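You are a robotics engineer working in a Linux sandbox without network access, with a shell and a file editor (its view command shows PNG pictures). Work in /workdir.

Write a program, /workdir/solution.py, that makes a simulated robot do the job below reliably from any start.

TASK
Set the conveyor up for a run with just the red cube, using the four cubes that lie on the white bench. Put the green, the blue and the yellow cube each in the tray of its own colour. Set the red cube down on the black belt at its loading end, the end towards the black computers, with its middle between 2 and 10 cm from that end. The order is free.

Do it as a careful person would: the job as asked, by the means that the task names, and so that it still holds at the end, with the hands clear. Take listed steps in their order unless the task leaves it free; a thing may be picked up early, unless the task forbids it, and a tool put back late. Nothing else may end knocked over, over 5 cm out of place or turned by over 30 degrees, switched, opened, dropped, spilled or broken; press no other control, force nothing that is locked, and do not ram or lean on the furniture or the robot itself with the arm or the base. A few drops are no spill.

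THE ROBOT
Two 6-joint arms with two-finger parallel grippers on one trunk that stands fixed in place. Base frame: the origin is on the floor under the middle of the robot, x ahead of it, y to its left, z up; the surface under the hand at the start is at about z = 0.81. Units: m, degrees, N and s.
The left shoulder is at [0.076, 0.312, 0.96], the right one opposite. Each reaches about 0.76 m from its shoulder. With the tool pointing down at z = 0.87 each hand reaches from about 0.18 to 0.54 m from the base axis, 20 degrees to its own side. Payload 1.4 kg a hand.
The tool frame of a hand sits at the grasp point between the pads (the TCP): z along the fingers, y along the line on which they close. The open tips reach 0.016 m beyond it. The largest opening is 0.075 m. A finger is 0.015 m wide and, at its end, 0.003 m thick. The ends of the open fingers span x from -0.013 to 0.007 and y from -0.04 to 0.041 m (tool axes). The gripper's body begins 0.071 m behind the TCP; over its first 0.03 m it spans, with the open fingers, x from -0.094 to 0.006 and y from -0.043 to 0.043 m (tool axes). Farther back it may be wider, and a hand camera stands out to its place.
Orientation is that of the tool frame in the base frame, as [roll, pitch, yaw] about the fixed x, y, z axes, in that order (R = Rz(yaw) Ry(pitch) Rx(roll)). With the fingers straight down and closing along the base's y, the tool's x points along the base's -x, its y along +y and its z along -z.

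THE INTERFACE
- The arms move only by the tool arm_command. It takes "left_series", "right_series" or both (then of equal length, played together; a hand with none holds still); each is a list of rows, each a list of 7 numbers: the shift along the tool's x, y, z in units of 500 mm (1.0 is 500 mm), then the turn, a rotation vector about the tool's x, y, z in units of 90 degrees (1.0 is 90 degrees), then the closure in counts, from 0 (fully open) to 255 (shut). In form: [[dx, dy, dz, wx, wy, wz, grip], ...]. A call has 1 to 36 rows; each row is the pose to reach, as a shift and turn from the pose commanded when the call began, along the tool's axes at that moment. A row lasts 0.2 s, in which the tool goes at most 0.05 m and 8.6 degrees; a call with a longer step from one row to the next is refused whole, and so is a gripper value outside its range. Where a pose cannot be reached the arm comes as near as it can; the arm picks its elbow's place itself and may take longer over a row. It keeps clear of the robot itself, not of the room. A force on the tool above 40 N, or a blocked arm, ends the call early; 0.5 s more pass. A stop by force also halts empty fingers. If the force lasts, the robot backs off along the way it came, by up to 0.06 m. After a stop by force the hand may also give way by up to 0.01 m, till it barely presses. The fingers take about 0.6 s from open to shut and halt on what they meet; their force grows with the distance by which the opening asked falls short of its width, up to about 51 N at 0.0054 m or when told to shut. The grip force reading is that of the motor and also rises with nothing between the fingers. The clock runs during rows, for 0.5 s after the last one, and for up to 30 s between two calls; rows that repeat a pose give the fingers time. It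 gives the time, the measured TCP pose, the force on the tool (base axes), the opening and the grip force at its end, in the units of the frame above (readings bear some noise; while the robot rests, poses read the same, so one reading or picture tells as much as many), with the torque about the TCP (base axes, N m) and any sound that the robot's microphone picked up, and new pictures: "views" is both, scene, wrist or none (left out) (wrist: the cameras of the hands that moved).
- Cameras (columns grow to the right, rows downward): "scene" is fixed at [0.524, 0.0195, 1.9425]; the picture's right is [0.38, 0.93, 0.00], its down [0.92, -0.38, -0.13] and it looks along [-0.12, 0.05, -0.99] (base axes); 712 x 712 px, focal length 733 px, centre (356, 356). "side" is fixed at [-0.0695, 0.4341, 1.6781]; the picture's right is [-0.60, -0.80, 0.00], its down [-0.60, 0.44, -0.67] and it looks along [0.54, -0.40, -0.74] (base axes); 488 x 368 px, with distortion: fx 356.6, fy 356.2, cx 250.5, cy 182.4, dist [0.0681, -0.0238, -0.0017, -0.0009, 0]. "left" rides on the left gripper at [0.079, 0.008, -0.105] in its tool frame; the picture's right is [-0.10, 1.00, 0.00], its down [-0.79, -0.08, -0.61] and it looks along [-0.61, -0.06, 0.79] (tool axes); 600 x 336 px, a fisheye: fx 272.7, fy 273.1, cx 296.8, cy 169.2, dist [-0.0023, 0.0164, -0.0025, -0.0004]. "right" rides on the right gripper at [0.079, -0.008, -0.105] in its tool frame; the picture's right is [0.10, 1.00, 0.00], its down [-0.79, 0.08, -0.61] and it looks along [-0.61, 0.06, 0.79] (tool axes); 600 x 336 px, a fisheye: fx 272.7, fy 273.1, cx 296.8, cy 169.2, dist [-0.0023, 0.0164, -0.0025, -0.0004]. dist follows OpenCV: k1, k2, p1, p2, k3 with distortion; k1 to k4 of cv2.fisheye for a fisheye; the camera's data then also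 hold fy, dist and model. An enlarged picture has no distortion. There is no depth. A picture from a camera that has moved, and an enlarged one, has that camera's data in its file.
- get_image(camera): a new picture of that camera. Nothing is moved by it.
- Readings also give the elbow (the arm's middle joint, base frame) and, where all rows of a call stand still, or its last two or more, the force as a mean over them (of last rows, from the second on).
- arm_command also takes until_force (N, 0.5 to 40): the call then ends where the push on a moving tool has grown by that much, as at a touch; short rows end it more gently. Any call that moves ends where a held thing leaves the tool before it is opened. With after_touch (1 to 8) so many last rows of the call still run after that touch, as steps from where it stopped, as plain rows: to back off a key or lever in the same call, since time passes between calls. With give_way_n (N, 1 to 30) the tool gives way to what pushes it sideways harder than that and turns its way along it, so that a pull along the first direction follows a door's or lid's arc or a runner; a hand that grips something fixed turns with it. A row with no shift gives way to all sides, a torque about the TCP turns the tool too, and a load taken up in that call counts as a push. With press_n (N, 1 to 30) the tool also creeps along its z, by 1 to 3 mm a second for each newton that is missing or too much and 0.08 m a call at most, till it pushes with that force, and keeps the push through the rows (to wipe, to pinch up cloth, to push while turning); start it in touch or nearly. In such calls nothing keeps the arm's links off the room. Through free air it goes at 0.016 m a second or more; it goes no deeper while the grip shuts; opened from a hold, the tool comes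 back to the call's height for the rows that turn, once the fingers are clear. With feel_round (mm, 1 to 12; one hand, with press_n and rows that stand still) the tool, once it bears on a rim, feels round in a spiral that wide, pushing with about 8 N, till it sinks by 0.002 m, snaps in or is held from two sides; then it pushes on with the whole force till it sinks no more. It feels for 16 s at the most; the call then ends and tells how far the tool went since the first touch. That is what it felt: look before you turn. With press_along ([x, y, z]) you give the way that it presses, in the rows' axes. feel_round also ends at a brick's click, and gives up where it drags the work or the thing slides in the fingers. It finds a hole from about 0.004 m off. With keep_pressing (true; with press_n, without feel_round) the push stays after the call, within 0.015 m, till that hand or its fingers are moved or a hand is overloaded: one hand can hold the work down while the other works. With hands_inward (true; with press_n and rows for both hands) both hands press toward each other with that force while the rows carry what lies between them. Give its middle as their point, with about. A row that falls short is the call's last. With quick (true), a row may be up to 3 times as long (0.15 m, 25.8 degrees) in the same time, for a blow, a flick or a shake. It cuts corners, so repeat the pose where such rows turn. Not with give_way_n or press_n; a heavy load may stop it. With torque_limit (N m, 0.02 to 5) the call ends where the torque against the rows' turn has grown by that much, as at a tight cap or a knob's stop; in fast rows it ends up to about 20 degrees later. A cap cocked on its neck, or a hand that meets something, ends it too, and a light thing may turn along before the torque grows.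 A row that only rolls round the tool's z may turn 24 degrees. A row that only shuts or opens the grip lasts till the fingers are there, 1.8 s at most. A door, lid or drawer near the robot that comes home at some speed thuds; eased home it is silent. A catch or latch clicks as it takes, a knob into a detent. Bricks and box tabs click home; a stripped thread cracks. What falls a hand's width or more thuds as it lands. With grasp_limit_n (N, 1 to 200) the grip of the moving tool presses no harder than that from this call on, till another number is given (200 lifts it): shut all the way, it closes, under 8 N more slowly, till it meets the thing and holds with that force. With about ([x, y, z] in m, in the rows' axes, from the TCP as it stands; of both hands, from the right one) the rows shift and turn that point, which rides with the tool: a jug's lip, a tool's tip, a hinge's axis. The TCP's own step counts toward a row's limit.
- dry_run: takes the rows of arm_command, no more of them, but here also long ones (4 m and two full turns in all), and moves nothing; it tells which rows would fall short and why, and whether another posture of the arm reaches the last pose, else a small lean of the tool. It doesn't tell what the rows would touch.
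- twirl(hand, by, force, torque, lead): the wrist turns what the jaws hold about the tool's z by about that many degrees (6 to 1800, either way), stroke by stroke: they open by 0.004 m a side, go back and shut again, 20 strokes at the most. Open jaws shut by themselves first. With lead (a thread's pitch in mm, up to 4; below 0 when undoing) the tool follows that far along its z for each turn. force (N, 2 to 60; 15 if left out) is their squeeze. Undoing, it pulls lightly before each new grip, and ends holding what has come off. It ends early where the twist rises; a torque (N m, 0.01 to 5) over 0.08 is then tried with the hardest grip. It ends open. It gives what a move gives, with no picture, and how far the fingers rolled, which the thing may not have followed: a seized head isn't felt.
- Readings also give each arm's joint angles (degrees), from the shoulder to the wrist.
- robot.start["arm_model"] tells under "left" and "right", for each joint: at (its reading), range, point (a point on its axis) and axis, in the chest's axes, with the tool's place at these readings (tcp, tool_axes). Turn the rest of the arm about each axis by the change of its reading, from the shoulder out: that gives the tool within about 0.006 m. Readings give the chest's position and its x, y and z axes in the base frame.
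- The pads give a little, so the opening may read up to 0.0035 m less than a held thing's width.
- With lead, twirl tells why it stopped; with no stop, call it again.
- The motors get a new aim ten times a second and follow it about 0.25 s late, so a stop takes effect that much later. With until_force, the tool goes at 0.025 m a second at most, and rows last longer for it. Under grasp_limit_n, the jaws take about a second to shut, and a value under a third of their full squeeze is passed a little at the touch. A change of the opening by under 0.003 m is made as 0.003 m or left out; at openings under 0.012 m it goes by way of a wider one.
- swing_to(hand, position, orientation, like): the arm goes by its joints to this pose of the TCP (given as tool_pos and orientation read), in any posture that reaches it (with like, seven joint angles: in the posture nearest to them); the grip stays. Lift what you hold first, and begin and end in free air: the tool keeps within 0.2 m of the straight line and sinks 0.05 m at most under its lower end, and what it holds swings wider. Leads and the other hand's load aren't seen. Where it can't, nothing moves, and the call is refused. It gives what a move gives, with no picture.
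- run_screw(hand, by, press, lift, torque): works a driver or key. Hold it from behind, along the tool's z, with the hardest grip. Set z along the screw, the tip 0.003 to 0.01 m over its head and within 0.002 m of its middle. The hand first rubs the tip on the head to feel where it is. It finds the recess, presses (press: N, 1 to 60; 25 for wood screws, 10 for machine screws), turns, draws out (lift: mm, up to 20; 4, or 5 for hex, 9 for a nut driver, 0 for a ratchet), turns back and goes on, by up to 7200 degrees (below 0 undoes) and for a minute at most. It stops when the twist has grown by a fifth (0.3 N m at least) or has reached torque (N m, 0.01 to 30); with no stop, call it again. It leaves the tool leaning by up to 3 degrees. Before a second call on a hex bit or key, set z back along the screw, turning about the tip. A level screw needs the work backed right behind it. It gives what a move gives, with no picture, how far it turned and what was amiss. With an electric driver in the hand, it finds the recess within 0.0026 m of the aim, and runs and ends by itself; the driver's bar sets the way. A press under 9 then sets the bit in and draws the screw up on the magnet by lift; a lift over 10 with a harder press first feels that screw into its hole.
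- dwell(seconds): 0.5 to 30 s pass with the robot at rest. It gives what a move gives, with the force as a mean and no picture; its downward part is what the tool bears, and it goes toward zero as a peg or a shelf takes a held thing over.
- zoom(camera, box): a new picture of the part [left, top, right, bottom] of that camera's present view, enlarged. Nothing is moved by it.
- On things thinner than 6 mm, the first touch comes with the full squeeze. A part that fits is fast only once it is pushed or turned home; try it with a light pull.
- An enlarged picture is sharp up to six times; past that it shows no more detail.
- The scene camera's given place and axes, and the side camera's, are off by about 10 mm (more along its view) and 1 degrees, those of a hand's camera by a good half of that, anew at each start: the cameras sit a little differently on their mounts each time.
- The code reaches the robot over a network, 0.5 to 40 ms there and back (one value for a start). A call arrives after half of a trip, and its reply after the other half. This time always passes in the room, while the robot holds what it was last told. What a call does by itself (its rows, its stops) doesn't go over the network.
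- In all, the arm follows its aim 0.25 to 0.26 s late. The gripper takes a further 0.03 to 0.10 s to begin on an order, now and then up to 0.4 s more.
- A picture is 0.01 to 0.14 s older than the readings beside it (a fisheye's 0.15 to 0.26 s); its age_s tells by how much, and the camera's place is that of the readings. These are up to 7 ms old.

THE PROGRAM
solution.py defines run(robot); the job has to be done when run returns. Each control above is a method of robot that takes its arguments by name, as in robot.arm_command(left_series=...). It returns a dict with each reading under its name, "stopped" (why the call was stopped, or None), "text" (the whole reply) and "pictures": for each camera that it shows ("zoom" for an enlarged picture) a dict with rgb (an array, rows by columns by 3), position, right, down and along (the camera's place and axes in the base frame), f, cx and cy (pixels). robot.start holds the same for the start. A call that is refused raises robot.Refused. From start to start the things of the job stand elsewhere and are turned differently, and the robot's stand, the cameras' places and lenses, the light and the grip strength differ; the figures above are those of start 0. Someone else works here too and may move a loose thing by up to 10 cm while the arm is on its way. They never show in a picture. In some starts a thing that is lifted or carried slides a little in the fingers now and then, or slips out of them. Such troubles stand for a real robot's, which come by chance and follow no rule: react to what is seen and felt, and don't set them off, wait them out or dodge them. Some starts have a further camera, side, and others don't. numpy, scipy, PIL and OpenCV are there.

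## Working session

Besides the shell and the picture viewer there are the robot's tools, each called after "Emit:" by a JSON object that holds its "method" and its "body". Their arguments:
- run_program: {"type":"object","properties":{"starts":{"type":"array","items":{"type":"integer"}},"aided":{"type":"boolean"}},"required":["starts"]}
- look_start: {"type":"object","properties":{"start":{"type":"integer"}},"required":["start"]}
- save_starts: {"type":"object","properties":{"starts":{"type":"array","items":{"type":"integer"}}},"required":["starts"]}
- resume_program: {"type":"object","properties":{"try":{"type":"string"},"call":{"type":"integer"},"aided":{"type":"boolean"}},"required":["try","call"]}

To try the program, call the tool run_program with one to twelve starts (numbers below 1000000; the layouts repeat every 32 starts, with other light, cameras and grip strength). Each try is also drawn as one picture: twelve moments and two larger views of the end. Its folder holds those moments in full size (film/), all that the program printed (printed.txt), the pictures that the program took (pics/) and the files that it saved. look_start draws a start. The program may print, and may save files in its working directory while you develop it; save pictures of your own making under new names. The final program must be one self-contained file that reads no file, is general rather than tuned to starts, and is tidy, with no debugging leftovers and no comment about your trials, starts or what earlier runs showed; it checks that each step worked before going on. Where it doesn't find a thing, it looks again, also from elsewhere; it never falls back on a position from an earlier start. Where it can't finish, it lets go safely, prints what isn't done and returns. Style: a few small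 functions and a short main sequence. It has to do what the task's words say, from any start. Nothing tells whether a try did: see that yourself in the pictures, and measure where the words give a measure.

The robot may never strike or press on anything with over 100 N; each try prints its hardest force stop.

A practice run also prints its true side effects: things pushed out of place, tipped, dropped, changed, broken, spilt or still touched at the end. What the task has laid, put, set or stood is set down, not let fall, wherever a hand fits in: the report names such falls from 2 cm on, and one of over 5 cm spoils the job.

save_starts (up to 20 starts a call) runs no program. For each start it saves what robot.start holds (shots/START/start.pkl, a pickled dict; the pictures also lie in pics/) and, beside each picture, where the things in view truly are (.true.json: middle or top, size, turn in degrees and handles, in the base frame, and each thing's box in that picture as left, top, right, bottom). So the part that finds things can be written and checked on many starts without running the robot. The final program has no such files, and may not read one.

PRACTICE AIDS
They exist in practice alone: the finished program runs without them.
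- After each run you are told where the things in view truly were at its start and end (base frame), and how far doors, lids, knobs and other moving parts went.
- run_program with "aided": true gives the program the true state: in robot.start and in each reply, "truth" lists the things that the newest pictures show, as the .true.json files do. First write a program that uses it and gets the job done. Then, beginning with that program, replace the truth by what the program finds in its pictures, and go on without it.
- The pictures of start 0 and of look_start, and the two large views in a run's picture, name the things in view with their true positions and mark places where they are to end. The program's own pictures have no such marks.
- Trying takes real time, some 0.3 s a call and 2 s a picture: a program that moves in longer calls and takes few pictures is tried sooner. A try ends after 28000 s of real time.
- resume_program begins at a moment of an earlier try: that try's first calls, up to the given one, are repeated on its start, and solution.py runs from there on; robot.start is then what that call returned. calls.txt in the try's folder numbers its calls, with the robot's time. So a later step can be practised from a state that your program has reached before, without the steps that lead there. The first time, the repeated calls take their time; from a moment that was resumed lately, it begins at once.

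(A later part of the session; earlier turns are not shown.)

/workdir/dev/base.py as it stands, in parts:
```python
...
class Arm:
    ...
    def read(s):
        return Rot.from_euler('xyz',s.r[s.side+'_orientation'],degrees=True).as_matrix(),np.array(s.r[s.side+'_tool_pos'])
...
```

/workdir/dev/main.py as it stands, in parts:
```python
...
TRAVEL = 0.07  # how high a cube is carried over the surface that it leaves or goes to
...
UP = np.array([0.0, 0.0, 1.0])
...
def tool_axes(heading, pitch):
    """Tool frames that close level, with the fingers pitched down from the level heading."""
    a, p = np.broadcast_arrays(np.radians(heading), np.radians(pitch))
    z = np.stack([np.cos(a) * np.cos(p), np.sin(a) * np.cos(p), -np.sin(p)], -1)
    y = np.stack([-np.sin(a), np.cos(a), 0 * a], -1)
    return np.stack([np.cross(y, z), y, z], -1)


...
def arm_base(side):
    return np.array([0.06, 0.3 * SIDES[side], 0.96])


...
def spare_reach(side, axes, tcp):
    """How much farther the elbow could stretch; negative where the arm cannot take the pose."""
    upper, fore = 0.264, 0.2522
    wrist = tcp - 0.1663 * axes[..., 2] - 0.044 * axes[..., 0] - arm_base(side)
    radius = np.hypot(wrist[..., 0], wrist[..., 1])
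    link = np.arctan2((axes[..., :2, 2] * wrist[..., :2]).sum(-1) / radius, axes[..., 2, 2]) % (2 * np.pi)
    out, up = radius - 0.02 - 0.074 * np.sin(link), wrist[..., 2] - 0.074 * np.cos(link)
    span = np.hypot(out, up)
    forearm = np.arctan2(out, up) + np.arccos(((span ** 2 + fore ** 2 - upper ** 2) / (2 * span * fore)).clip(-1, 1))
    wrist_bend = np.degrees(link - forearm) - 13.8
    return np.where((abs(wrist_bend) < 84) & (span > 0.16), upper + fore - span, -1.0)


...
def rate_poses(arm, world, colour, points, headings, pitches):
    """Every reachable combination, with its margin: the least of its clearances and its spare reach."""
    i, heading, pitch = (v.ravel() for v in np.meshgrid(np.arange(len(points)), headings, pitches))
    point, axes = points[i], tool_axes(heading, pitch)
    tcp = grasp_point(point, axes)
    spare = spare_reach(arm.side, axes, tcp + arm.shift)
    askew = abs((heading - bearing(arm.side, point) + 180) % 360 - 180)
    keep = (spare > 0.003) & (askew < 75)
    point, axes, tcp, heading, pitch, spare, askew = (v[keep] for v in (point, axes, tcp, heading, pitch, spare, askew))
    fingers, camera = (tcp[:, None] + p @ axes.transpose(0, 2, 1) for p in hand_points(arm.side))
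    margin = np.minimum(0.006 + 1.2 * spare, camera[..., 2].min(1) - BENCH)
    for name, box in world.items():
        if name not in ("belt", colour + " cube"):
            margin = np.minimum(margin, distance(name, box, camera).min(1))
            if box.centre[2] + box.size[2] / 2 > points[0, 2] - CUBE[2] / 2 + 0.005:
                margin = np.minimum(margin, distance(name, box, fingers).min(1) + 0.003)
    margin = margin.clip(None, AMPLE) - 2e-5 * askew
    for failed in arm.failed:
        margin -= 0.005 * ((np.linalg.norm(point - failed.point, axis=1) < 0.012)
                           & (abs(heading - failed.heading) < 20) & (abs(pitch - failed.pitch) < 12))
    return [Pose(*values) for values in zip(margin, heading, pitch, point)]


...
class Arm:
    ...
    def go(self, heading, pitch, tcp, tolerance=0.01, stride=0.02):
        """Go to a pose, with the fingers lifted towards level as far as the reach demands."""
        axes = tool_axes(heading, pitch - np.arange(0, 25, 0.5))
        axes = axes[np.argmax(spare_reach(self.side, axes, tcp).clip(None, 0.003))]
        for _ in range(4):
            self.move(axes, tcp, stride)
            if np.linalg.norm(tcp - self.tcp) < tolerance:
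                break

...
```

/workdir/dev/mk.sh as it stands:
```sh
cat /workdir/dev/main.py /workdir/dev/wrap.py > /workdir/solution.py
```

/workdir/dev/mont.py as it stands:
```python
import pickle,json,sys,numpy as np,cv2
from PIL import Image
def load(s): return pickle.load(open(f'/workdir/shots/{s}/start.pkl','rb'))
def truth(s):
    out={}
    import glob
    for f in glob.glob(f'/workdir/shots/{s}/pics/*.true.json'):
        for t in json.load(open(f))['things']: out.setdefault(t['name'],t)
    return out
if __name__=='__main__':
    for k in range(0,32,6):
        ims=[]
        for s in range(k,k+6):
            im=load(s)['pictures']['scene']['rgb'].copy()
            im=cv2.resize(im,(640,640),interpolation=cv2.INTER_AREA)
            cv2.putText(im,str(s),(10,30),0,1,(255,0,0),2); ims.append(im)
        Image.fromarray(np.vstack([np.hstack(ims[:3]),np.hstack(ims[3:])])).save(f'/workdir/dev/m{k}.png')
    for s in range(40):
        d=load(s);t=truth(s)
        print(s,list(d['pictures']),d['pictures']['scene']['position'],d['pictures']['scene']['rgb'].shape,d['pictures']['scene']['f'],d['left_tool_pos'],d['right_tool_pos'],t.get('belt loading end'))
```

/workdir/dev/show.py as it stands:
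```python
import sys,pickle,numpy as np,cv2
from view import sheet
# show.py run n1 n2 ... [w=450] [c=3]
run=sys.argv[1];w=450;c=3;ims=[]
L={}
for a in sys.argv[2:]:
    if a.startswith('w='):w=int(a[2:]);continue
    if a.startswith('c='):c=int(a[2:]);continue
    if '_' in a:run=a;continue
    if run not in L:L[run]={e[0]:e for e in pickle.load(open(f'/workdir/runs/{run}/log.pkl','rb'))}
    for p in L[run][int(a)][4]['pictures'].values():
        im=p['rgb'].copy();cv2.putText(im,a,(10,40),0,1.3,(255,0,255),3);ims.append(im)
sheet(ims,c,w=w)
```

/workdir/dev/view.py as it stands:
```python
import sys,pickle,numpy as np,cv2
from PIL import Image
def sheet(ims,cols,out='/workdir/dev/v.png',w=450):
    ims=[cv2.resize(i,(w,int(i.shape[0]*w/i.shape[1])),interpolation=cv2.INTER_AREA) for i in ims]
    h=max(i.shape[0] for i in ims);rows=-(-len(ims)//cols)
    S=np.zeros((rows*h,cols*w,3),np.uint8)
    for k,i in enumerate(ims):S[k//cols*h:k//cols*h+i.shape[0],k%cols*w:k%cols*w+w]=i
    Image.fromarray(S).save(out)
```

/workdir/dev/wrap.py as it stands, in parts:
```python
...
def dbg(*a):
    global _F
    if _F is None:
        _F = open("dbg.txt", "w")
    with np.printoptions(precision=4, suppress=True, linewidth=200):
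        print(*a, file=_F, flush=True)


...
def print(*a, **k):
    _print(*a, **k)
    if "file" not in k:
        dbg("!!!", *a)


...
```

```bash
cd /workdir/dev; sh mk.sh; cat > summ.py <<'E'
import sys,re,glob
for d in sorted(sum((glob.glob(f'/workdir/runs/{a}*') for a in sys.argv[1:]),[])):
    print('==',d.split('/')[-1]);o=''
    last=''
    for l in open(d+'/dbg.txt'):
        l=l.strip()
        if l[0].isdigit():last=l.split()[0]
        if l.startswith('> plan'):
            m=re.search(r"margin=\D*64\(([-\d.e]+)\), colour='(\w+)', side='(\w+)'.*heading=\D*64\(([-\d.]+)\), pitch=\D*64\((\d+)\).*to_goal=(\w+)",l)
            o+='\n'+(f" #{last} {m[2]} {m[3][0]} m{float(m[1])*1000:.0f} h{float(m[4]):.0f} p{m[5]}{'' if m[6]=='True' else ' RELAY'}:" if m else l)
        elif l.startswith('> calibrate'):
            o+=' cal'+re.sub(r'array|[()\s]|> calibrate \S+','',l)
        elif l.startswith('> locate') and '\n' in o:
            m=re.search(r'locate (\w+) (\w+) \[(.*?)\] (\d+) s([\d.]+) \[(.*)\]',l)
            o+=f" {m[2][0]}{m[5]}({','.join(f'{float(v)*1000:.0f}' for v in m[6].split())})" if m else f' NONE#{last}'
        elif l.startswith('> touch_down'):
            m=re.search(r"(True|False).*pitch=\D*64\((\d+)\).*'off', array\(\[(.*)\]",l)
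            o+=f" TD{m[1][0]} p{m[2]}({','.join(f'{float(v)*1000:.0f}' for v in m[3].split(','))})"
        elif l.startswith('!!!'):o+=f' [#{last}{l[3:90]}]'
        elif 'set_opening' in l and 'pick' in l:o+=' w'+l.split(' w ')[1].split()[0][3:]
    print(o)
E
```

```text
(no output)
```

Emit:
{"method": "run_program", "body": {"starts": [0,3,31]}}

```text
start 0: the program ran to its end; ended at 11 s after 4 calls; force stops 0; side effects: none; picture: runs/007_start0/film.png
truly, at the start (base frame, m): yellow cube middle [0.518, 0.279, 0.912], turned 148.0 degrees; yellow tray middle [0.401, 0.216, 0.916], turned 18.0 degrees; blue cube middle [0.522, 0.2, 0.912], turned 108.0 degrees; blue tray middle [0.436, 0.078, 0.916], turned -95.0 degrees; green cube middle [0.492, -0.006, 0.912], turned -69.0 degrees; green tray middle [0.541, -0.105, 0.916], turned 6.0 degrees; red cube middle [0.437, -0.027, 0.912], turned -152.0 degrees; belt loading end top [0.704, 0.003, 0.955], turned -92.0 degrees; stabiliser button middle [0.739, -0.353, 0.879], slid to -0.0 (shut 0.0, open 0.002); corner jig middle [0.764, -0.155, 0.901], turned -90.0 degrees; near computer button middle [0.708, -0.492, 1.048], slid to -0.0 (shut 0.0, open 0.002)
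truly, at the end (base frame, m): yellow cube middle [0.518, 0.279, 0.912], turned 148.0 degrees; yellow tray middle [0.401, 0.216, 0.916], turned 18.0 degrees; blue cube middle [0.522, 0.2, 0.912], turned 108.0 degrees; blue tray middle [0.436, 0.078, 0.916], turned -95.0 degrees; green cube middle [0.492, -0.006, 0.912], turned -69.0 degrees; green tray middle [0.541, -0.105, 0.916], turned 6.0 degrees; red cube middle [0.437, -0.027, 0.912], turned -152.0 degrees; belt loading end top [0.704, 0.003, 0.955], turned -92.0 degrees
truly, parts that move: stabiliser button slides from 0 (shut) to 2 (open) mm: -0 at the start, -0 to -0 on the way, -0 at the end; near computer button slides from 0 (shut) to 2 (open) mm: -0 at the start, -0 to -0 on the way, -0 at the end
Traceback (most recent call last):
  File "solution.py", line 812, in run
    _real_run(_Proxy(robot))
    ~~~~~~~~~^^^^^^^^^^^^^^^
  File "solution.py", line 712, in run
    calibrate(arm, world)
    ~~~~~~~~~^^^^^^^^^^^^
  File "solution.py", line 774, in g
    r = f(*a, **k)
  File "solution.py", line 562, in calibrate
    for _ in arm.lookouts():
             ~~~~~~~~~~~~^^
  File "solution.py", line 540, in lookouts
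    heading = bearing(self.side, np.mean(WORK_AREA, axis=0)) + swing * SIDES[self.side]
              ~~~~~~~^^^^^^^^^^^^^^^^^^^^^^^^^^^^^^^^^^^^^^^
  File "solution.py", line 316, in bearing
    d = point - arm_base(side)
        ~~~~~~^~~~~~~~~~~~~~~~
ValueError: operands could not be broadcast together with shapes (2,) (3,)

start 3: the program ran to its end; ended at 14 s after 5 calls; force stops 0; side effects: none; picture: runs/007_start3/film.png
truly, at the start (base frame, m): yellow cube middle [0.595, 0.253, 0.912], turned 106.0 degrees; yellow tray middle [0.493, 0.253, 0.916], turned 23.0 degrees; blue cube middle [0.593, 0.047, 0.912], turned 58.0 degrees; blue tray middle [0.45, 0.078, 0.916], turned 9.0 degrees; green cube middle [0.597, -0.019, 0.912], turned -157.0 degrees; green tray middle [0.592, -0.162, 0.916], turned -74.0 degrees; red cube middle [0.515, -0.05, 0.912], turned -14.0 degrees; belt loading end top [0.754, 0.003, 0.955], turned -92.0 degrees; stabiliser button middle [0.789, -0.353, 0.879], slid to -0.0 (shut 0.0, open 0.002); corner jig middle [0.814, -0.155, 0.901], turned -90.0 degrees; near computer button middle [0.758, -0.492, 1.048], slid to -0.0 (shut 0.0, open 0.002)
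truly, at the end (base frame, m): yellow cube middle [0.595, 0.253, 0.912], turned 106.0 degrees; yellow tray middle [0.493, 0.253, 0.916], turned 23.0 degrees; blue cube middle [0.593, 0.047, 0.912], turned 58.0 degrees; blue tray middle [0.45, 0.078, 0.916], turned 9.0 degrees; green cube middle [0.597, -0.019, 0.912], turned -157.0 degrees; green tray middle [0.592, -0.162, 0.916], turned -74.0 degrees; red cube middle [0.515, -0.05, 0.912], turned -14.0 degrees; belt loading end top [0.754, 0.003, 0.955], turned -92.0 degrees
truly, parts that move: stabiliser button slides from 0 (shut) to 2 (open) mm: -0 at the start, -0 to -0 on the way, -0 at the end; near computer button slides from 0 (shut) to 2 (open) mm: -0 at the start, -0 to -0 on the way, -0 at the end
Traceback (most recent call last):
  File "solution.py", line 812, in run
    _real_run(_Proxy(robot))
    ~~~~~~~~~^^^^^^^^^^^^^^^
  File "solution.py", line 712, in run
    calibrate(arm, world)
    ~~~~~~~~~^^^^^^^^^^^^
  File "solution.py", line 774, in g
    r = f(*a, **k)
  File "solution.py", line 562, in calibrate
    for _ in arm.lookouts():
             ~~~~~~~~~~~~^^
  File "solution.py", line 540, in lookouts
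    heading = bearing(self.side, np.mean(WORK_AREA, axis=0)) + swing * SIDES[self.side]
              ~~~~~~~^^^^^^^^^^^^^^^^^^^^^^^^^^^^^^^^^^^^^^^
  File "solution.py", line 316, in bearing
    d = point - arm_base(side)
        ~~~~~~^~~~~~~~~~~~~~~~
ValueError: operands could not be broadcast together with shapes (2,) (3,)

start 31: the program ran to its end; ended at 14 s after 5 calls; force stops 0; side effects: none; picture: runs/007_start31/film.png
truly, at the start (base frame, m): yellow cube middle [0.596, 0.236, 0.912], turned -129.0 degrees; yellow tray middle [0.435, 0.333, 0.916], turned 145.0 degrees; blue cube middle [0.588, 0.104, 0.912], turned 93.0 degrees; blue tray middle [0.433, 0.011, 0.916], turned 30.0 degrees; green cube middle [0.591, 0.031, 0.912], turned -94.0 degrees; green tray middle [0.584, -0.121, 0.916], turned -17.0 degrees; red cube middle [0.54, -0.031, 0.912], turned -96.0 degrees; belt loading end top [0.754, 0.053, 0.955], turned -92.0 degrees; near computer button middle [0.758, -0.442, 1.048], slid to -0.0 (shut 0.0, open 0.002); corner jig middle [0.814, -0.105, 0.901], turned -90.0 degrees
truly, at the end (base frame, m): yellow cube middle [0.596, 0.236, 0.912], turned -129.0 degrees; yellow tray middle [0.435, 0.333, 0.916], turned 145.0 degrees; blue cube middle [0.588, 0.104, 0.912], turned 93.0 degrees; blue tray middle [0.433, 0.011, 0.916], turned 30.0 degrees; green cube middle [0.591, 0.031, 0.912], turned -94.0 degrees; green tray middle [0.584, -0.121, 0.916], turned -17.0 degrees; red cube middle [0.54, -0.031, 0.912], turned -96.0 degrees; belt loading end top [0.754, 0.053, 0.955], turned -92.0 degrees
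truly, parts that move: near computer button slides from 0 (shut) to 2 (open) mm: -0 at the start, -0 to -0 on the way, -0 at the end
Traceback (most recent call last):
  File "solution.py", line 812, in run
    _real_run(_Proxy(robot))
    ~~~~~~~~~^^^^^^^^^^^^^^^
  File "solution.py", line 712, in run
    calibrate(arm, world)
    ~~~~~~~~~^^^^^^^^^^^^
  File "solution.py", line 774, in g
    r = f(*a, **k)
  File "solution.py", line 562, in calibrate
    for _ in arm.lookouts():
             ~~~~~~~~~~~~^^
  File "solution.py", line 540, in lookouts
    heading = bearing(self.side, np.mean(WORK_AREA, axis=0)) + swing * SIDES[self.side]
              ~~~~~~~^^^^^^^^^^^^^^^^^^^^^^^^^^^^^^^^^^^^^^^
  File "solution.py", line 316, in bearing
    d = point - arm_base(side)
        ~~~~~~^~~~~~~~~~~~~~~~
ValueError: operands could not be broadcast together with shapes (2,) (3,)
```

```bash
cd /workdir/dev; python - <<'E'
s=open('main.py').read()
s=s.replace("    d = point - arm_base(side)\n    return np.degrees(np.arctan2(d[..., 1]","    d = point[..., :2] - arm_base(side)[:2]\n    return np.degrees(np.arctan2(d[..., 1]")
open('main.py','w').write(s)
E
sh mk.sh
```

```text
(no output)
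```

Emit:
{"method": "run_program", "body": {"starts": [0]}}

```text
start 0: the program ran to its end; ended at 249 s after 118 calls; force stops 0; side effects: none; picture: runs/008_start0/film.png
truly, at the start (base frame, m): yellow cube middle [0.518, 0.279, 0.912], turned 148.0 degrees; yellow tray middle [0.401, 0.216, 0.916], turned 18.0 degrees; blue cube middle [0.522, 0.2, 0.912], turned 108.0 degrees; blue tray middle [0.436, 0.078, 0.916], turned -95.0 degrees; green cube middle [0.492, -0.006, 0.912], turned -69.0 degrees; green tray middle [0.541, -0.105, 0.916], turned 6.0 degrees; red cube middle [0.437, -0.027, 0.912], turned -152.0 degrees; belt loading end top [0.704, 0.003, 0.955], turned -92.0 degrees; stabiliser button middle [0.739, -0.353, 0.879], slid to -0.0 (shut 0.0, open 0.002); corner jig middle [0.764, -0.155, 0.901], turned -90.0 degrees; near computer button middle [0.708, -0.492, 1.048], slid to -0.0 (shut 0.0, open 0.002)
truly, at the end (base frame, m): yellow cube middle [0.399, 0.214, 0.915], turned -161.0 degrees; yellow tray middle [0.401, 0.216, 0.916], turned 18.0 degrees; blue cube middle [0.437, 0.076, 0.915], turned 84.0 degrees; blue tray middle [0.436, 0.078, 0.916], turned -95.0 degrees; green cube middle [0.541, -0.113, 0.915], turned -82.0 degrees; green tray middle [0.543, -0.112, 0.916], turned 6.0 degrees; red cube middle [0.694, -0.01, 0.967], turned -178.0 degrees; belt loading end top [0.704, 0.003, 0.955], turned -91.0 degrees
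truly, parts that move: stabiliser button slides from 0 (shut) to 2 (open) mm: -0 at the start, -0 to -0 on the way, -0 at the end; near computer button slides from 0 (shut) to 2 (open) mm: -0 at the start, -0 to -0 on the way, -0 at the end; pump button slides from 0 (shut) to 2 (open) mm: -0 at the start, -0 to -0 on the way, -0 at the end
the green cube is not seen where the map has it
```

```bash
cd /workdir/dev; python summ.py 008; grep -v "get_image\|zoom\|find_things" ../runs/008_start0/dbg.txt | cut -c1-150 | sed -n 28,80p
```

```text
== 008_start0
 calTrue,[0.0012,-0.004,0.],[0.001,-0.0023,-0.0054] calTrue,[-0.0087,-0.0076,-0.],[0.0004,-0.0016,-0.0051]
 #13 red r m19 h28 p42: c1.00(-1,-3,-18) c1.00(2,-1,-14) w24 TDT p23(4,2,-2)
 #39 blue l m19 h19 p80: c1.00(0,-1,-1) c1.00(1,4,-1) w242 t0.88(-6,-3,1) t0.84(-5,-1,0) TDT p80(0,0,-2)
 #64 yellow l m19 h-32 p84: c1.00(-0,3,2) c1.00(0,2,-0) w24 t0.91(-4,1,2) t0.93(-3,5,-2) TDT p84(1,-0,-0)
 #88 green r m14 h102 p52: NONE#91 [#91 the green cube is not seen where the map has it]
 #93 green r m13 h20 p70: c0.99(-4,-5,-9) c1.00(-1,-1,-7) w242 t0.88(-5,-8,-8) t0.92(-5,-5,-13) TDT p70(2,1,-4)
   > locate red cube [ 0.4433 -0.0336  0.895 ] 26 s1.00 [-0.001  -0.0026 -0.0175]
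17 43.5 r pick/go_over 12 [0.4354, -0.0358, 0.9399] [-179.8, 47.8, -151.6] F [-3.2, -2.3, -0.6] w 0.0439 
   > locate red cube [ 0.4461 -0.0321  0.899 ] 25 s1.00 [ 0.0018 -0.0011 -0.0135]
19 45.4 r pick/go_over 6 [0.442, -0.032, 0.9317] [-179.9, 48.2, -151.5] F [-3.0, 0.1, 0.2] w 0.0439 
20 47.9 r pick/go_over 10 [0.4434, -0.0339, 0.9109] [-180.0, 48.6, -151.7] F [-0.3, -0.4, 2.3] w 0.0439 
21 49.5 r pick/go_over 5 [0.4409, -0.036, 0.9065] [-179.9, 48.2, -151.6] F [0.1, 0.4, 1.2] w 0.0439 
22 50.8 r pick/set_opening 3 [0.4407, -0.0358, 0.9063] [-180.0, 48.1, -151.6] F [-0.1, 0.7, 1.6] w 0.024 
23 53.5 r pick/go_over 11 [0.4396, -0.0364, 0.9662] [-179.8, 46.5, -151.6] F [-0.3, -0.2, -1.8] w 0.024 
24 55.1 r pick/go_over 5 [0.4401, -0.0358, 0.9771] [179.8, 47.9, -152.0] F [0.8, 0.7, -0.9] w 0.024 
25 57.4 r place/line_up/rise 8 [0.4408, -0.0358, 1.0227] [179.8, 48.1, -152.1] F [0.2, 0.1, -2.4] w 0.024 
26 60.7 r place/line_up/go_over 14 [0.6492, -0.0134, 1.0511] [179.5, 67.8, -179.7] F [-3.6, -1.0, -0.6] w 0.024 
27 62.1 r place/line_up/go_over 4 [0.655, -0.0152, 1.0329] [179.0, 67.2, 178.7] F [-4.1, -2.7, -0.1] w 0.024 
29 65.2 r place/line_up/go_over 9 [0.6896, -0.0157, 1.0039] [-179.5, 67.9, 179.9] F [3.9, 0.9, 1.5] w 0.024 
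30 66.7 r place/g/touch_down/go_over 5 [0.69, -0.0155, 0.9947] [-179.8, 67.8, 180.0] F [-3.8, -0.8, -1.2] w 0.024 
31 68.8 r place/g/touch_down/go_over 8 [0.6885, -0.0158, 0.9844] [179.5, 67.8, 179.7] F [-0.6, 0.9, 0.4] w 0.024 
32 73.8 r place/g/touch_down/press_down 22 [0.6925, -0.0137, 0.9612] [175.7, 70.0, 176.1] F [1.6, 1.4, 3.5] w 0.024 
   > touch_down 0.0s (np.True_, Pose(margin=np.float64(0.019515168599498815), heading=np.int64(0), pitch=np.int64(23), point=array([ 0.6949, -0.0141, 
33 74.7 r place/set_opening 2 [0.6929, -0.0136, 0.9614] [175.7, 70.1, 176.0] F [-3.6, -1.8, 0.7] w 0.024 
34 76.0 r place/set_opening 3 [0.6914, -0.0144, 0.9544] [177.8, 69.0, 178.0] F [-3.4, -1.7, 1.7] w 0.0442 
35 78.6 r place/go_over 10 [0.6885, -0.0161, 0.9896] [-177.9, 66.3, -178.0] F [8.2, 3.6, 1.0] w 0.0442 
36 80.3 r place/go_over 6 [0.689, -0.0155, 1.0052] [179.7, 68.2, 179.8] F [-0.7, -1.1, -1.0] w 0.0442 
37 82.1 r place/go_over 6 [0.6614, -0.016, 1.0364] [-177.9, 66.6, -177.9] F [2.2, 1.5, -2.2] w 0.0442 
38 88.0 r park 27 [0.1952, -0.5473, 1.0277] [178.7, 20.1, 119.4] F [-0.1, 2.8, -2.4] w 0.0749 
   > plan 0.3s Move(margin=np.float64(0.018759675788328534), colour='blue', side='left', pick=Pose(margin=np.float64(0.019155822845896075), heading=np
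40 95.4 l pick/go_over 27 [0.4991, 0.1847, 0.9998] [-179.7, 15.7, -160.4] F [-6.4, 2.1, -3.5] w 0.0439 
   > locate blue cube [0.526  0.1938 0.9112] 18 s1.00 [ 0.0003 -0.0007 -0.0013]
43 98.8 l pick/go_over 10 [0.523, 0.1908, 0.9574] [179.8, 13.3, -161.3] F [-7.7, 0.6, -2.1] w 0.0439 
   > locate blue cube [0.5265 0.1981 0.9112] 19 s1.00 [ 0.0007  0.0036 -0.0013]
45 100.8 l pick/go_over 7 [0.5252, 0.1972, 0.946] [180.0, 11.2, -160.9] F [2.6, -0.8, 1.6] w 0.0439 
46 103.2 l pick/go_over 9 [0.5243, 0.198, 0.9197] [179.9, 9.4, -161.1] F [6.5, -2.8, 3.9] w 0.0439 
47 104.5 l pick/set_opening 3 [0.5245, 0.1979, 0.9207] [-180.0, 9.4, -161.1] F [4.1, -1.3, 3.7] w 0.0242 
48 107.2 l pick/go_over 11 [0.5257, 0.1995, 0.9874] [-179.8, 17.7, -161.1] F [-4.8, 1.5, -2.9] w 0.0242 
49 110.2 l place/line_up/go_over 12 [0.4106, 0.0793, 0.9909] [179.3, 10.1, 175.4] F [3.3, -2.7, 1.9] w 0.0242 
   > locate blue tray [0.436  0.0691 0.9172] 86 s0.88 [-0.0064 -0.0032  0.0012]
52 113.2 l place/line_up/go_over 8 [0.4306, 0.0681, 0.9786] [-179.9, 10.7, 174.9] F [-5.7, 2.9, -3.2] w 0.0242 
53 114.7 l place/line_up/go_over 5 [0.4327, 0.0687, 0.9735] [-179.8, 10.2, 174.5] F [-2.6, 0.3, -0.2] w 0.0242 
   > locate blue tray [0.4373 0.0717 0.9162] 86 s0.84 [-0.0051 -0.0007  0.0002]
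55 116.8 l place/g/touch_down/go_over 7 [0.4364, 0.0712, 0.9517] [179.8, 9.5, 175.0] F [2.1, -1.5, 1.7] w 0.0242 
56 118.3 l place/g/touch_down/go_over 5 [0.4364, 0.0714, 0.9591] [-180.0, 9.8, 175.1] F [-4.4, 0.9, -1.9] w 0.0242 
57 120.7 l place/g/touch_down/go_over 9 [0.4357, 0.0723, 0.9329] [179.8, 9.2, 175.1] F [5.4, -3.7, 1.4] w 0.0242 
58 125.6 l place/g/touch_down/press_down 22 [0.4361, 0.0719, 0.924] [180.0, 9.7, 175.1] F [6.0, -5.2, 4.5] w 0.0242 
   > touch_down 0.0s (np.True_, Pose(margin=np.float64(0.01766063902393665), heading=np.int64(-5), pitch=np.int64(80), point=array([0.4424, 0.0723, 0.
59 126.6 l place/set_opening 2 [0.436, 0.072, 0.9242] [180.0, 9.7, 175.1] F [4.7, -4.1, 3.5] w 0.0242 
60 127.9 l place/set_opening 3 [0.4367, 0.0717, 0.9238] [-179.9, 9.9, 175.1] F [0.0, -0.5, 0.1] w 0.0442 
61 130.2 l place/go_over 9 [0.435, 0.0729, 0.9745] [-179.6, 10.5, 175.2] F [-6.8, 3.4, -2.1] w 0.0442 
62 132.0 l place/go_over 6 [0.4092, 0.0744, 0.9969] [179.6, 9.5, 174.9] F [1.5, 0.6, -0.8] w 0.0442 
63 136.7 l park 21 [0.1967, 0.5474, 1.031] [-179.7, 19.9, -120.0] F [-1.0, -2.8, -1.8] w 0.0749 
   > plan 0.2s Move(margin=np.float64(0.018717915070344517), colour='yellow', side='left', pick=Pose(margin=np.float64(0.019423777903515366), heading=
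65 143.2 l pick/go_over 23 [0.4911, 0.2933, 0.9987] [179.2, 11.3, 148.2] F [0.8, -0.1, -0.1] w 0.0439 
   > locate yellow cube [0.5203 0.2754 0.915 ] 58 s1.00 [-0.0003  0.0031  0.0025]
68 146.6 l pick/go_over 10 [0.5189, 0.2761, 0.9629] [179.9, 10.4, 147.3] F [-4.7, 1.2, -1.5] w 0.0439 
   > locate yellow cube [0.5211 0.2748 0.9124] 59 s1.00 [ 0.0004  0.0025 -0.0001]
70 148.8 l pick/go_over 8 [0.5201, 0.2737, 0.9457] [-179.6, 8.6, 147.6] F [-5.2, 0.7, -1.4] w 0.0439 
```

```bash
cd /workdir/dev; python show.py 008_start0 90 91 96 005_start0 135 139 008_start0 105 w=400; grep find_things ../runs/008_start0/dbg.txt | sed -n '9,14p' | sed 's/belt[^;]*;//; s/blue[^;]*;//g; s/yellow[^;]*;//g' | cut -c1-200
```

```text
   > find_things 0.7s  green tray [ 0.5478 -0.1069  0.916 ] 6 s1.00;   red cube [ 0.6981 -0.0116  0.9675] 4 s1.00; green cube [ 0.4984 -0.0096  0.9125] 20 s1.00; blue cube [0.4424 0.0714 0.9125] 85 s1
   > find_things 0.6s  green tray [ 0.5478 -0.1067  0.916 ] 6 s1.00;  red cube [ 0.6983 -0.0117  0.9675] 4 s1.00; green cube [ 0.4984 -0.0096  0.9125] 20 s1.00; blue cube [0.4424 0.0714 0.9125] 84 s1.
   > find_things 1.1s  green tray [ 0.5479 -0.1068  0.916 ] 6 s1.00;   red cube [ 0.6982 -0.0117  0.9675] 4 s1.00;  green cube [ 0.4984 -0.0096  0.9125] 20 s1.00; blue cube [0.4424 0.0715 0.9125] 85 s
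   > find_things 0.7s    red cube [ 0.6983 -0.0116  0.9675] 4 s1.00;  green cube [ 0.4985 -0.0097  0.9125] 20 s1.00; blue cube [0.4424 0.0714 0.9125] 84 s1.00
   > find_things 1.0s  green tray [ 0.5479 -0.1068  0.916 ] 7 s1.00;   red cube [ 0.6982 -0.0117  0.9675] 4 s1.00;  green cube [ 0.4984 -0.0097  0.9125] 20 s0.99; blue cube [0.4424 0.0714 0.9125] 85 s
   > find_things 0.7s  green tray [ 0.5478 -0.1065  0.916 ] 6 s0.81;   red cube [ 0.6982 -0.0117  0.9675] 4 s1.00;  blue cube [0.4425 0.0715 0.9125] 85 s1.00
```

View /workdir/dev/v.png

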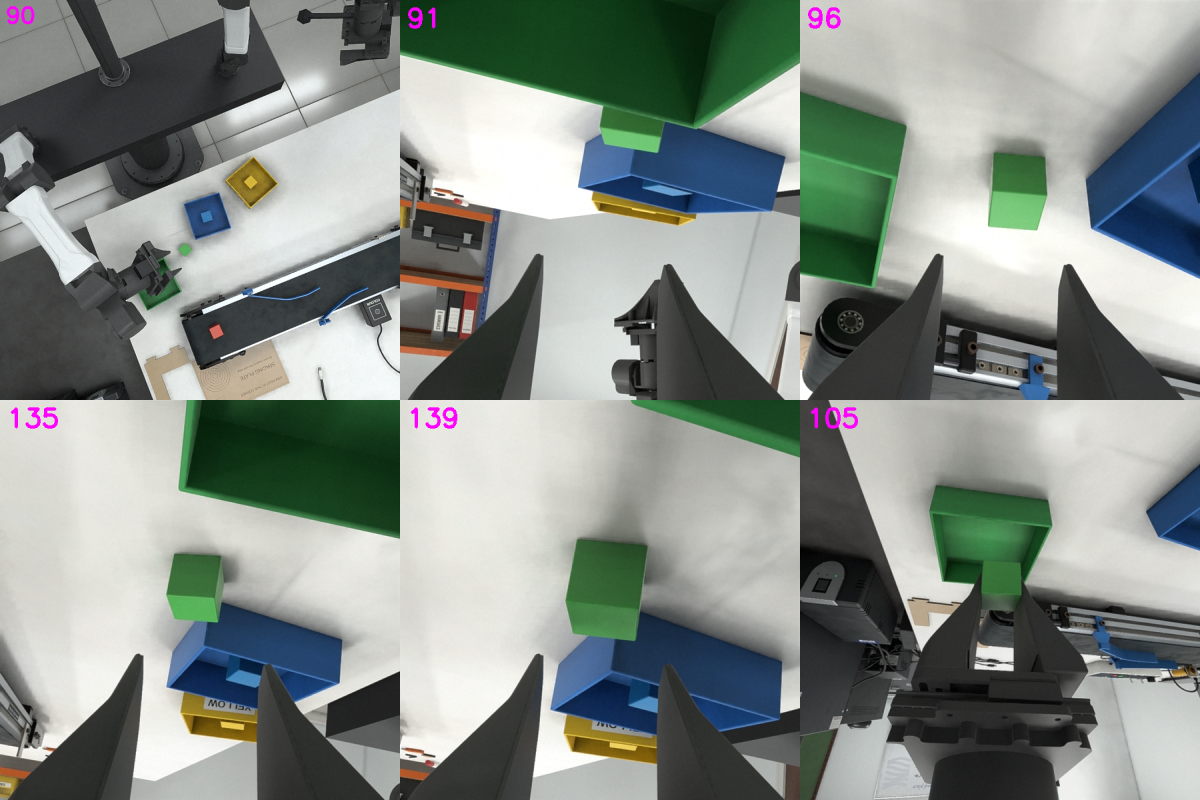

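```bash
cd /workdir/dev; grep -E "^(89|92|94) " ../runs/008_start0/dbg.txt | cut -c1-150; python - <<'E'
from main import *
import pickle
L={e[0]:e for e in pickle.load(open('/workdir/runs/008_start0/log.pkl','rb'))}
print(L[89][4]['right_joint angles'])
for p in (52,48,44,40,36,32,28):
    print(p,spare_reach('right',tool_axes(102,p),np.array([0.497,-0.045,0.975])), spare_reach('right',tool_axes(102,p),np.array([0.492,-0.018,0.91])))
print({k:[j['range'] for j in v['joints']] if 'joints' in v else v for k,v in pickle.load(open('/workdir/shots/0/start.pkl','rb'))['arm_model'].items()})
L={e[0]:e for e in pickle.load(open('/workdir/runs/005_start0/log.pkl','rb'))}
for n in (129,133,138,145):print(L[n][4]['right_joint angles'])
E
```

```text
89 191.9 r pick/go_over 36 [0.5094, -0.0494, 0.9868] [-179.0, 60.5, -78.0] F [4.7, -0.7, 2.7] w 0.0439 
92 200.5 r park 36 [0.2063, -0.5484, 1.025] [-179.6, 19.5, 121.4] F [-1.3, 2.8, -2.5] w 0.0749 
94 208.8 r pick/go_over 33 [0.4736, -0.0298, 0.9839] [-179.9, 20.4, -161.0] F [-3.5, -2.2, -1.0] w 0.0439 
[15.3, 55.2, 0.0, 32.5, 84.4, 29.8, -81.5]
52 -1.0 0.020097998401196138
48 -1.0 0.024936232564503502
44 -1.0 0.029625912020308176
40 -1.0 0.03416420235402001
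36 0.012225793270294827 0.03855494026205014
32 0.015964835589216353 0.04281277354893076
28 0.019498284424545542 0.04697062447897615
{'left': {'at': [-36.17, 1.33, 0.0, 90.73, 87.57, 90.57, -35.9], 'range': [[-148.0, 173.0], [-88.0, 118.0], [0.0, 0.0], [2.0, 175.0], [-88.0, 88.0], [2.0, 178.0], [-118.0, 118.0]], 'point': [[0.06, 0.3, -0.0409], [0.0762, 0.3118, 0.0], [0.0762, 0.3118, 0.0], [0.0811, 0.3154, 0.2639], [0.2805, 0.4612, 0.3151], [0.3128, 0.4848, 0.2413], [0.2809, 0.4619, 0.2058]], 'axis': [[0.0, 0.0, -1.0], [-0.5902, 0.8073, 0.0], [0.0, 0.0, 0.0], [-0.5902, 0.8073, 0.0], [-0.5902, 0.8073, 0.0], [0.8073, 0.5902, 0.0065], [0.0007, -0.0119, 0.9999]], 'slides': [False, False, False, False, False, False, False], 'tcp': [0.2368, 0.4632, 0.0748], 'tool_axes': [[-1.0, -0.0048, 0.0006], [-0.0048, 0.9999, 0.0119], [-0.0007, 0.0119, -0.9999]]}, 'right': {'at': [-0.07, 26.85, 0.0, 93.39, 60.54, 90.5, -0.32], 'range': [[-148.0, 173.0], [-88.0, 118.0], [0.0, 0.0], [2.0, 175.0], [-88.0, 88.0], [2.0, 178.0], [-118.0, 118.0]], 'point': [[0.06, -0.3, -0.0409], [0.08, -0.3, 0.0], [0.08, -0.3, 0.0], [0.1993, -0.3001, 0.2355], [0.4411, -0.3005, 0.164], [0.4796, -0.3005, 0.0894], [0.4396, -0.3008, 0.0547]], 'axis': [[0.0, 0.0, 1.0], [0.0013, 1.0, 0.0], [0.0, 0.0, 0.0], [0.0013, 1.0, 0.0], [0.0013, 1.0, 0.0], [-0.9999, 0.0013, 0.0138], [-0.0138, -0.0087, -0.9999]], 'slides': [False, False, False, False, False, False, False], 'tcp': [0.3938, -0.3021, -0.0757], 'tool_axes': [[-0.9999, -0.0043, 0.0138], [-0.0044, 1.0, -0.0086], [-0.0138, -0.0087, -0.9999]]}}
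[20.1, 49.7, 0.0, 31.8, 88.3, 55.8, -71.7]
[20.8, 50.8, 0.0, 31.2, 88.1, 55.6, -73.6]
[26.8, 56.8, 0.0, 30.7, 82.1, 55.2, -71.5]
[26.5, 51.6, 0.0, 47.4, 69.7, 54.8, -71.7]
```

```bash
cd /workdir/dev; python - <<'E'
s=open('main.py').read()
def sub(a,new):
    global s
    assert s.count(a)==1,(a,s.count(a))
    s=s.replace(a,new)
sub('''    """How much farther the elbow could stretch; negative where the arm cannot take the pose."""''','''    """How much farther the elbow could stretch; -1 where the wrist cannot bend to the pose."""''')
sub('''    keep = (spare > 0.003) & (askew < 75)
''','''    keep = (spare > 0.003) & (askew < 75) & (spare_reach(arm.side, axes, tcp + arm.shift + TRAVEL * UP) > -1)
''')
sub("np.arange(0, 25, 0.5)","np.arange(0, 12, 0.5)")
open('main.py','w').write(s)
E
python t_plan.py | awk '{printf "%s |", $0; if (NR%2==0) print ""}'; sh mk.sh
```

```text
0  bl(72:19 72:18) rl(42:19 25:20) yl(74:19 74:17) gr(64:11 64:17) 1.5s |1  rr(42:20 25:20) br(56:20 64:17) yl(54:20 66:18) gr(50:18 50:16) 1.0s |
2  rr(42:19 20:20) gr(56:20 66:18) bl(60:15 66:18) yl(64:20 66:18) 0.9s |3  yl(64:20 66:17) gr(52:20 52:17) bl(56:20 66:17) rr(42:19 20:17) 0.9s |
4  yl(62:19 66:18) bl(66:19 66:17) gr(58:20 62:17) rr(42:19 20:16) 0.9s |5  rr(46:20 25:20) yl(58:19 66:18) bl(48:16 48:16) gr(64:20 66:18) 1.1s |
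6  yl(60:19 66:17) bl(52:13 52:16) gl(58:20 66:18) rl(52:17 20:19) 1.1s |7  bl(60:20 66:18) yl(62:19 66:18) gr(48:19 48:16) rr(42:20 20:17) 1.0s |
8  bl(66:20 66:17) gr(52:20 66:18) rr(42:20 20:17) yl(66:13 66:18) 1.0s |9  rr(42:19 33:20) gr(66:20 66:18) yl(74:19 74:17) bl(68:20 68:17) 1.4s |
10  yl(64:20 66:17) bl(58:20 66:18) gr(48:19 48:16) rr(52:17 20:17) 1.0s |11  rr(42:20 25:20) yl(64:20 66:17) gr(62:20 62:17) br(60:19 66:17) 1.0s |
12  rr(42:19 33:20) yl(70:19 70:18) bl(66:20 66:17) gr(58:20 66:18) 1.3s |13  yl(68:20 68:18) rr(48:18 25:20) gr(58:19 66:18) br(56:20 64:17) 1.2s |
14  rr(42:20 25:20) gr(58:19 66:18) yl(58:20 66:17) br(50:20 50:16) 1.1s |15  bl(62:17 66:17) rr(42:19 20:17) yl(50:15 50:16) gl(48:16 38:14) 0.8s |
16  rr(42:19 20:20) gr(62:20 66:18) yl(62:19 66:18) bl(56:20 66:18) 0.9s |17  rr(42:19 23:20) bl(50:20 50:16) gr(54:20 54:16) yl(54:18 66:17) 0.9s |
18  bl(56:17 66:17) yl(52:16 64:17) gr(44:16 48:16) rr(42:19 20:17) 0.8s |19  rr(42:20 25:20) gr(52:19 66:17) bl(52:20 52:16) yl(52:18 66:17) 1.1s |
20  bl(64:20 66:17) yl(60:19 66:17) gl(48:16 48:16) rr(42:20 20:17) 1.0s |21  gl(56:20 56:16) rl(42:20 20:19) bl(66:9 66:17) yl(60:17 66:17) 0.9s |
22  yl(60:19 66:17) gr(52:20 52:16) rr(52:16 20:20) bl(52:14 66:17) 1.0s |23  rr(42:19 24:20) gr(58:20 66:18) yl(60:20 66:17) br(50:19 50:15) 1.0s |
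24  br(58:18 58:17) yl(58:19 66:17) rr(42:19 22:18) gr(54:6 54:16) 0.9s |25  bl(62:19 66:18) yl(62:19 66:18) gl(56:19 56:16) rr(52:16 20:17) 1.0s |
26  gr(66:20 66:18) rr(48:18 25:20) yl(60:19 66:17) bl(52:13 52:16) 1.2s |27  rr(42:19 25:20) yl(64:20 66:17) br(54:19 66:18) gr(54:19 66:17) 1.0s |
28  yl(58:19 66:17) bl(56:17 66:18) gr(46:18 48:16) rr(42:16 20:17) 1.0s |29  yl(60:17 66:18) bl(52:19 66:17) gr(50:19 50:16) rr(52:14 20:17) 0.9s |
30  rr(42:20 25:20) yl(66:19 66:18) gr(56:19 66:18) br(48:19 48:15) 1.1s |31  bl(60:20 66:18) yl(62:19 66:17) gr(44:16 48:15) rl(38:8 20:19) 1.0s |
```

```bash
cd /workdir/dev; python - <<'E'
s=open('main.py').read()
def sub(a,new):
    global s
    assert s.count(a)==1,(a,s.count(a))
    s=s.replace(a,new)
sub('''    keep = (spare > 0.003) & (askew < 75) & (spare_reach(arm.side, axes, tcp + arm.shift + TRAVEL * UP) > -1)
''','''    can_lift = spare_reach(arm.side, tool_axes(heading, pitch - 7), tcp + arm.shift + TRAVEL * UP) > -1
    keep = (spare > 0.003) & (askew < 75) & can_lift
''')
open('main.py','w').write(s)
E
python t_plan.py | grep -E ":[0-9] |:1[0-2] |:[0-9]\)|\*|STUCK"; sh mk.sh
```

```text
0  bl(78:19 78:18) rl(42:19 25:20) yl(82:19 82:17) gr(70:12 70:18) 1.6s
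21  gl(56:20 56:16) rl(42:20 20:19) yl(66:9 66:17) bl(64:20 66:17) 1.0s
24  br(58:18 66:18) yl(58:19 66:17) rr(42:19 22:18) gr(60:8 62:17) 1.1s
31  yl(64:19 66:17) bl(60:20 66:18) gr(44:16 48:15) rl(38:8 20:19) 1.1s
```

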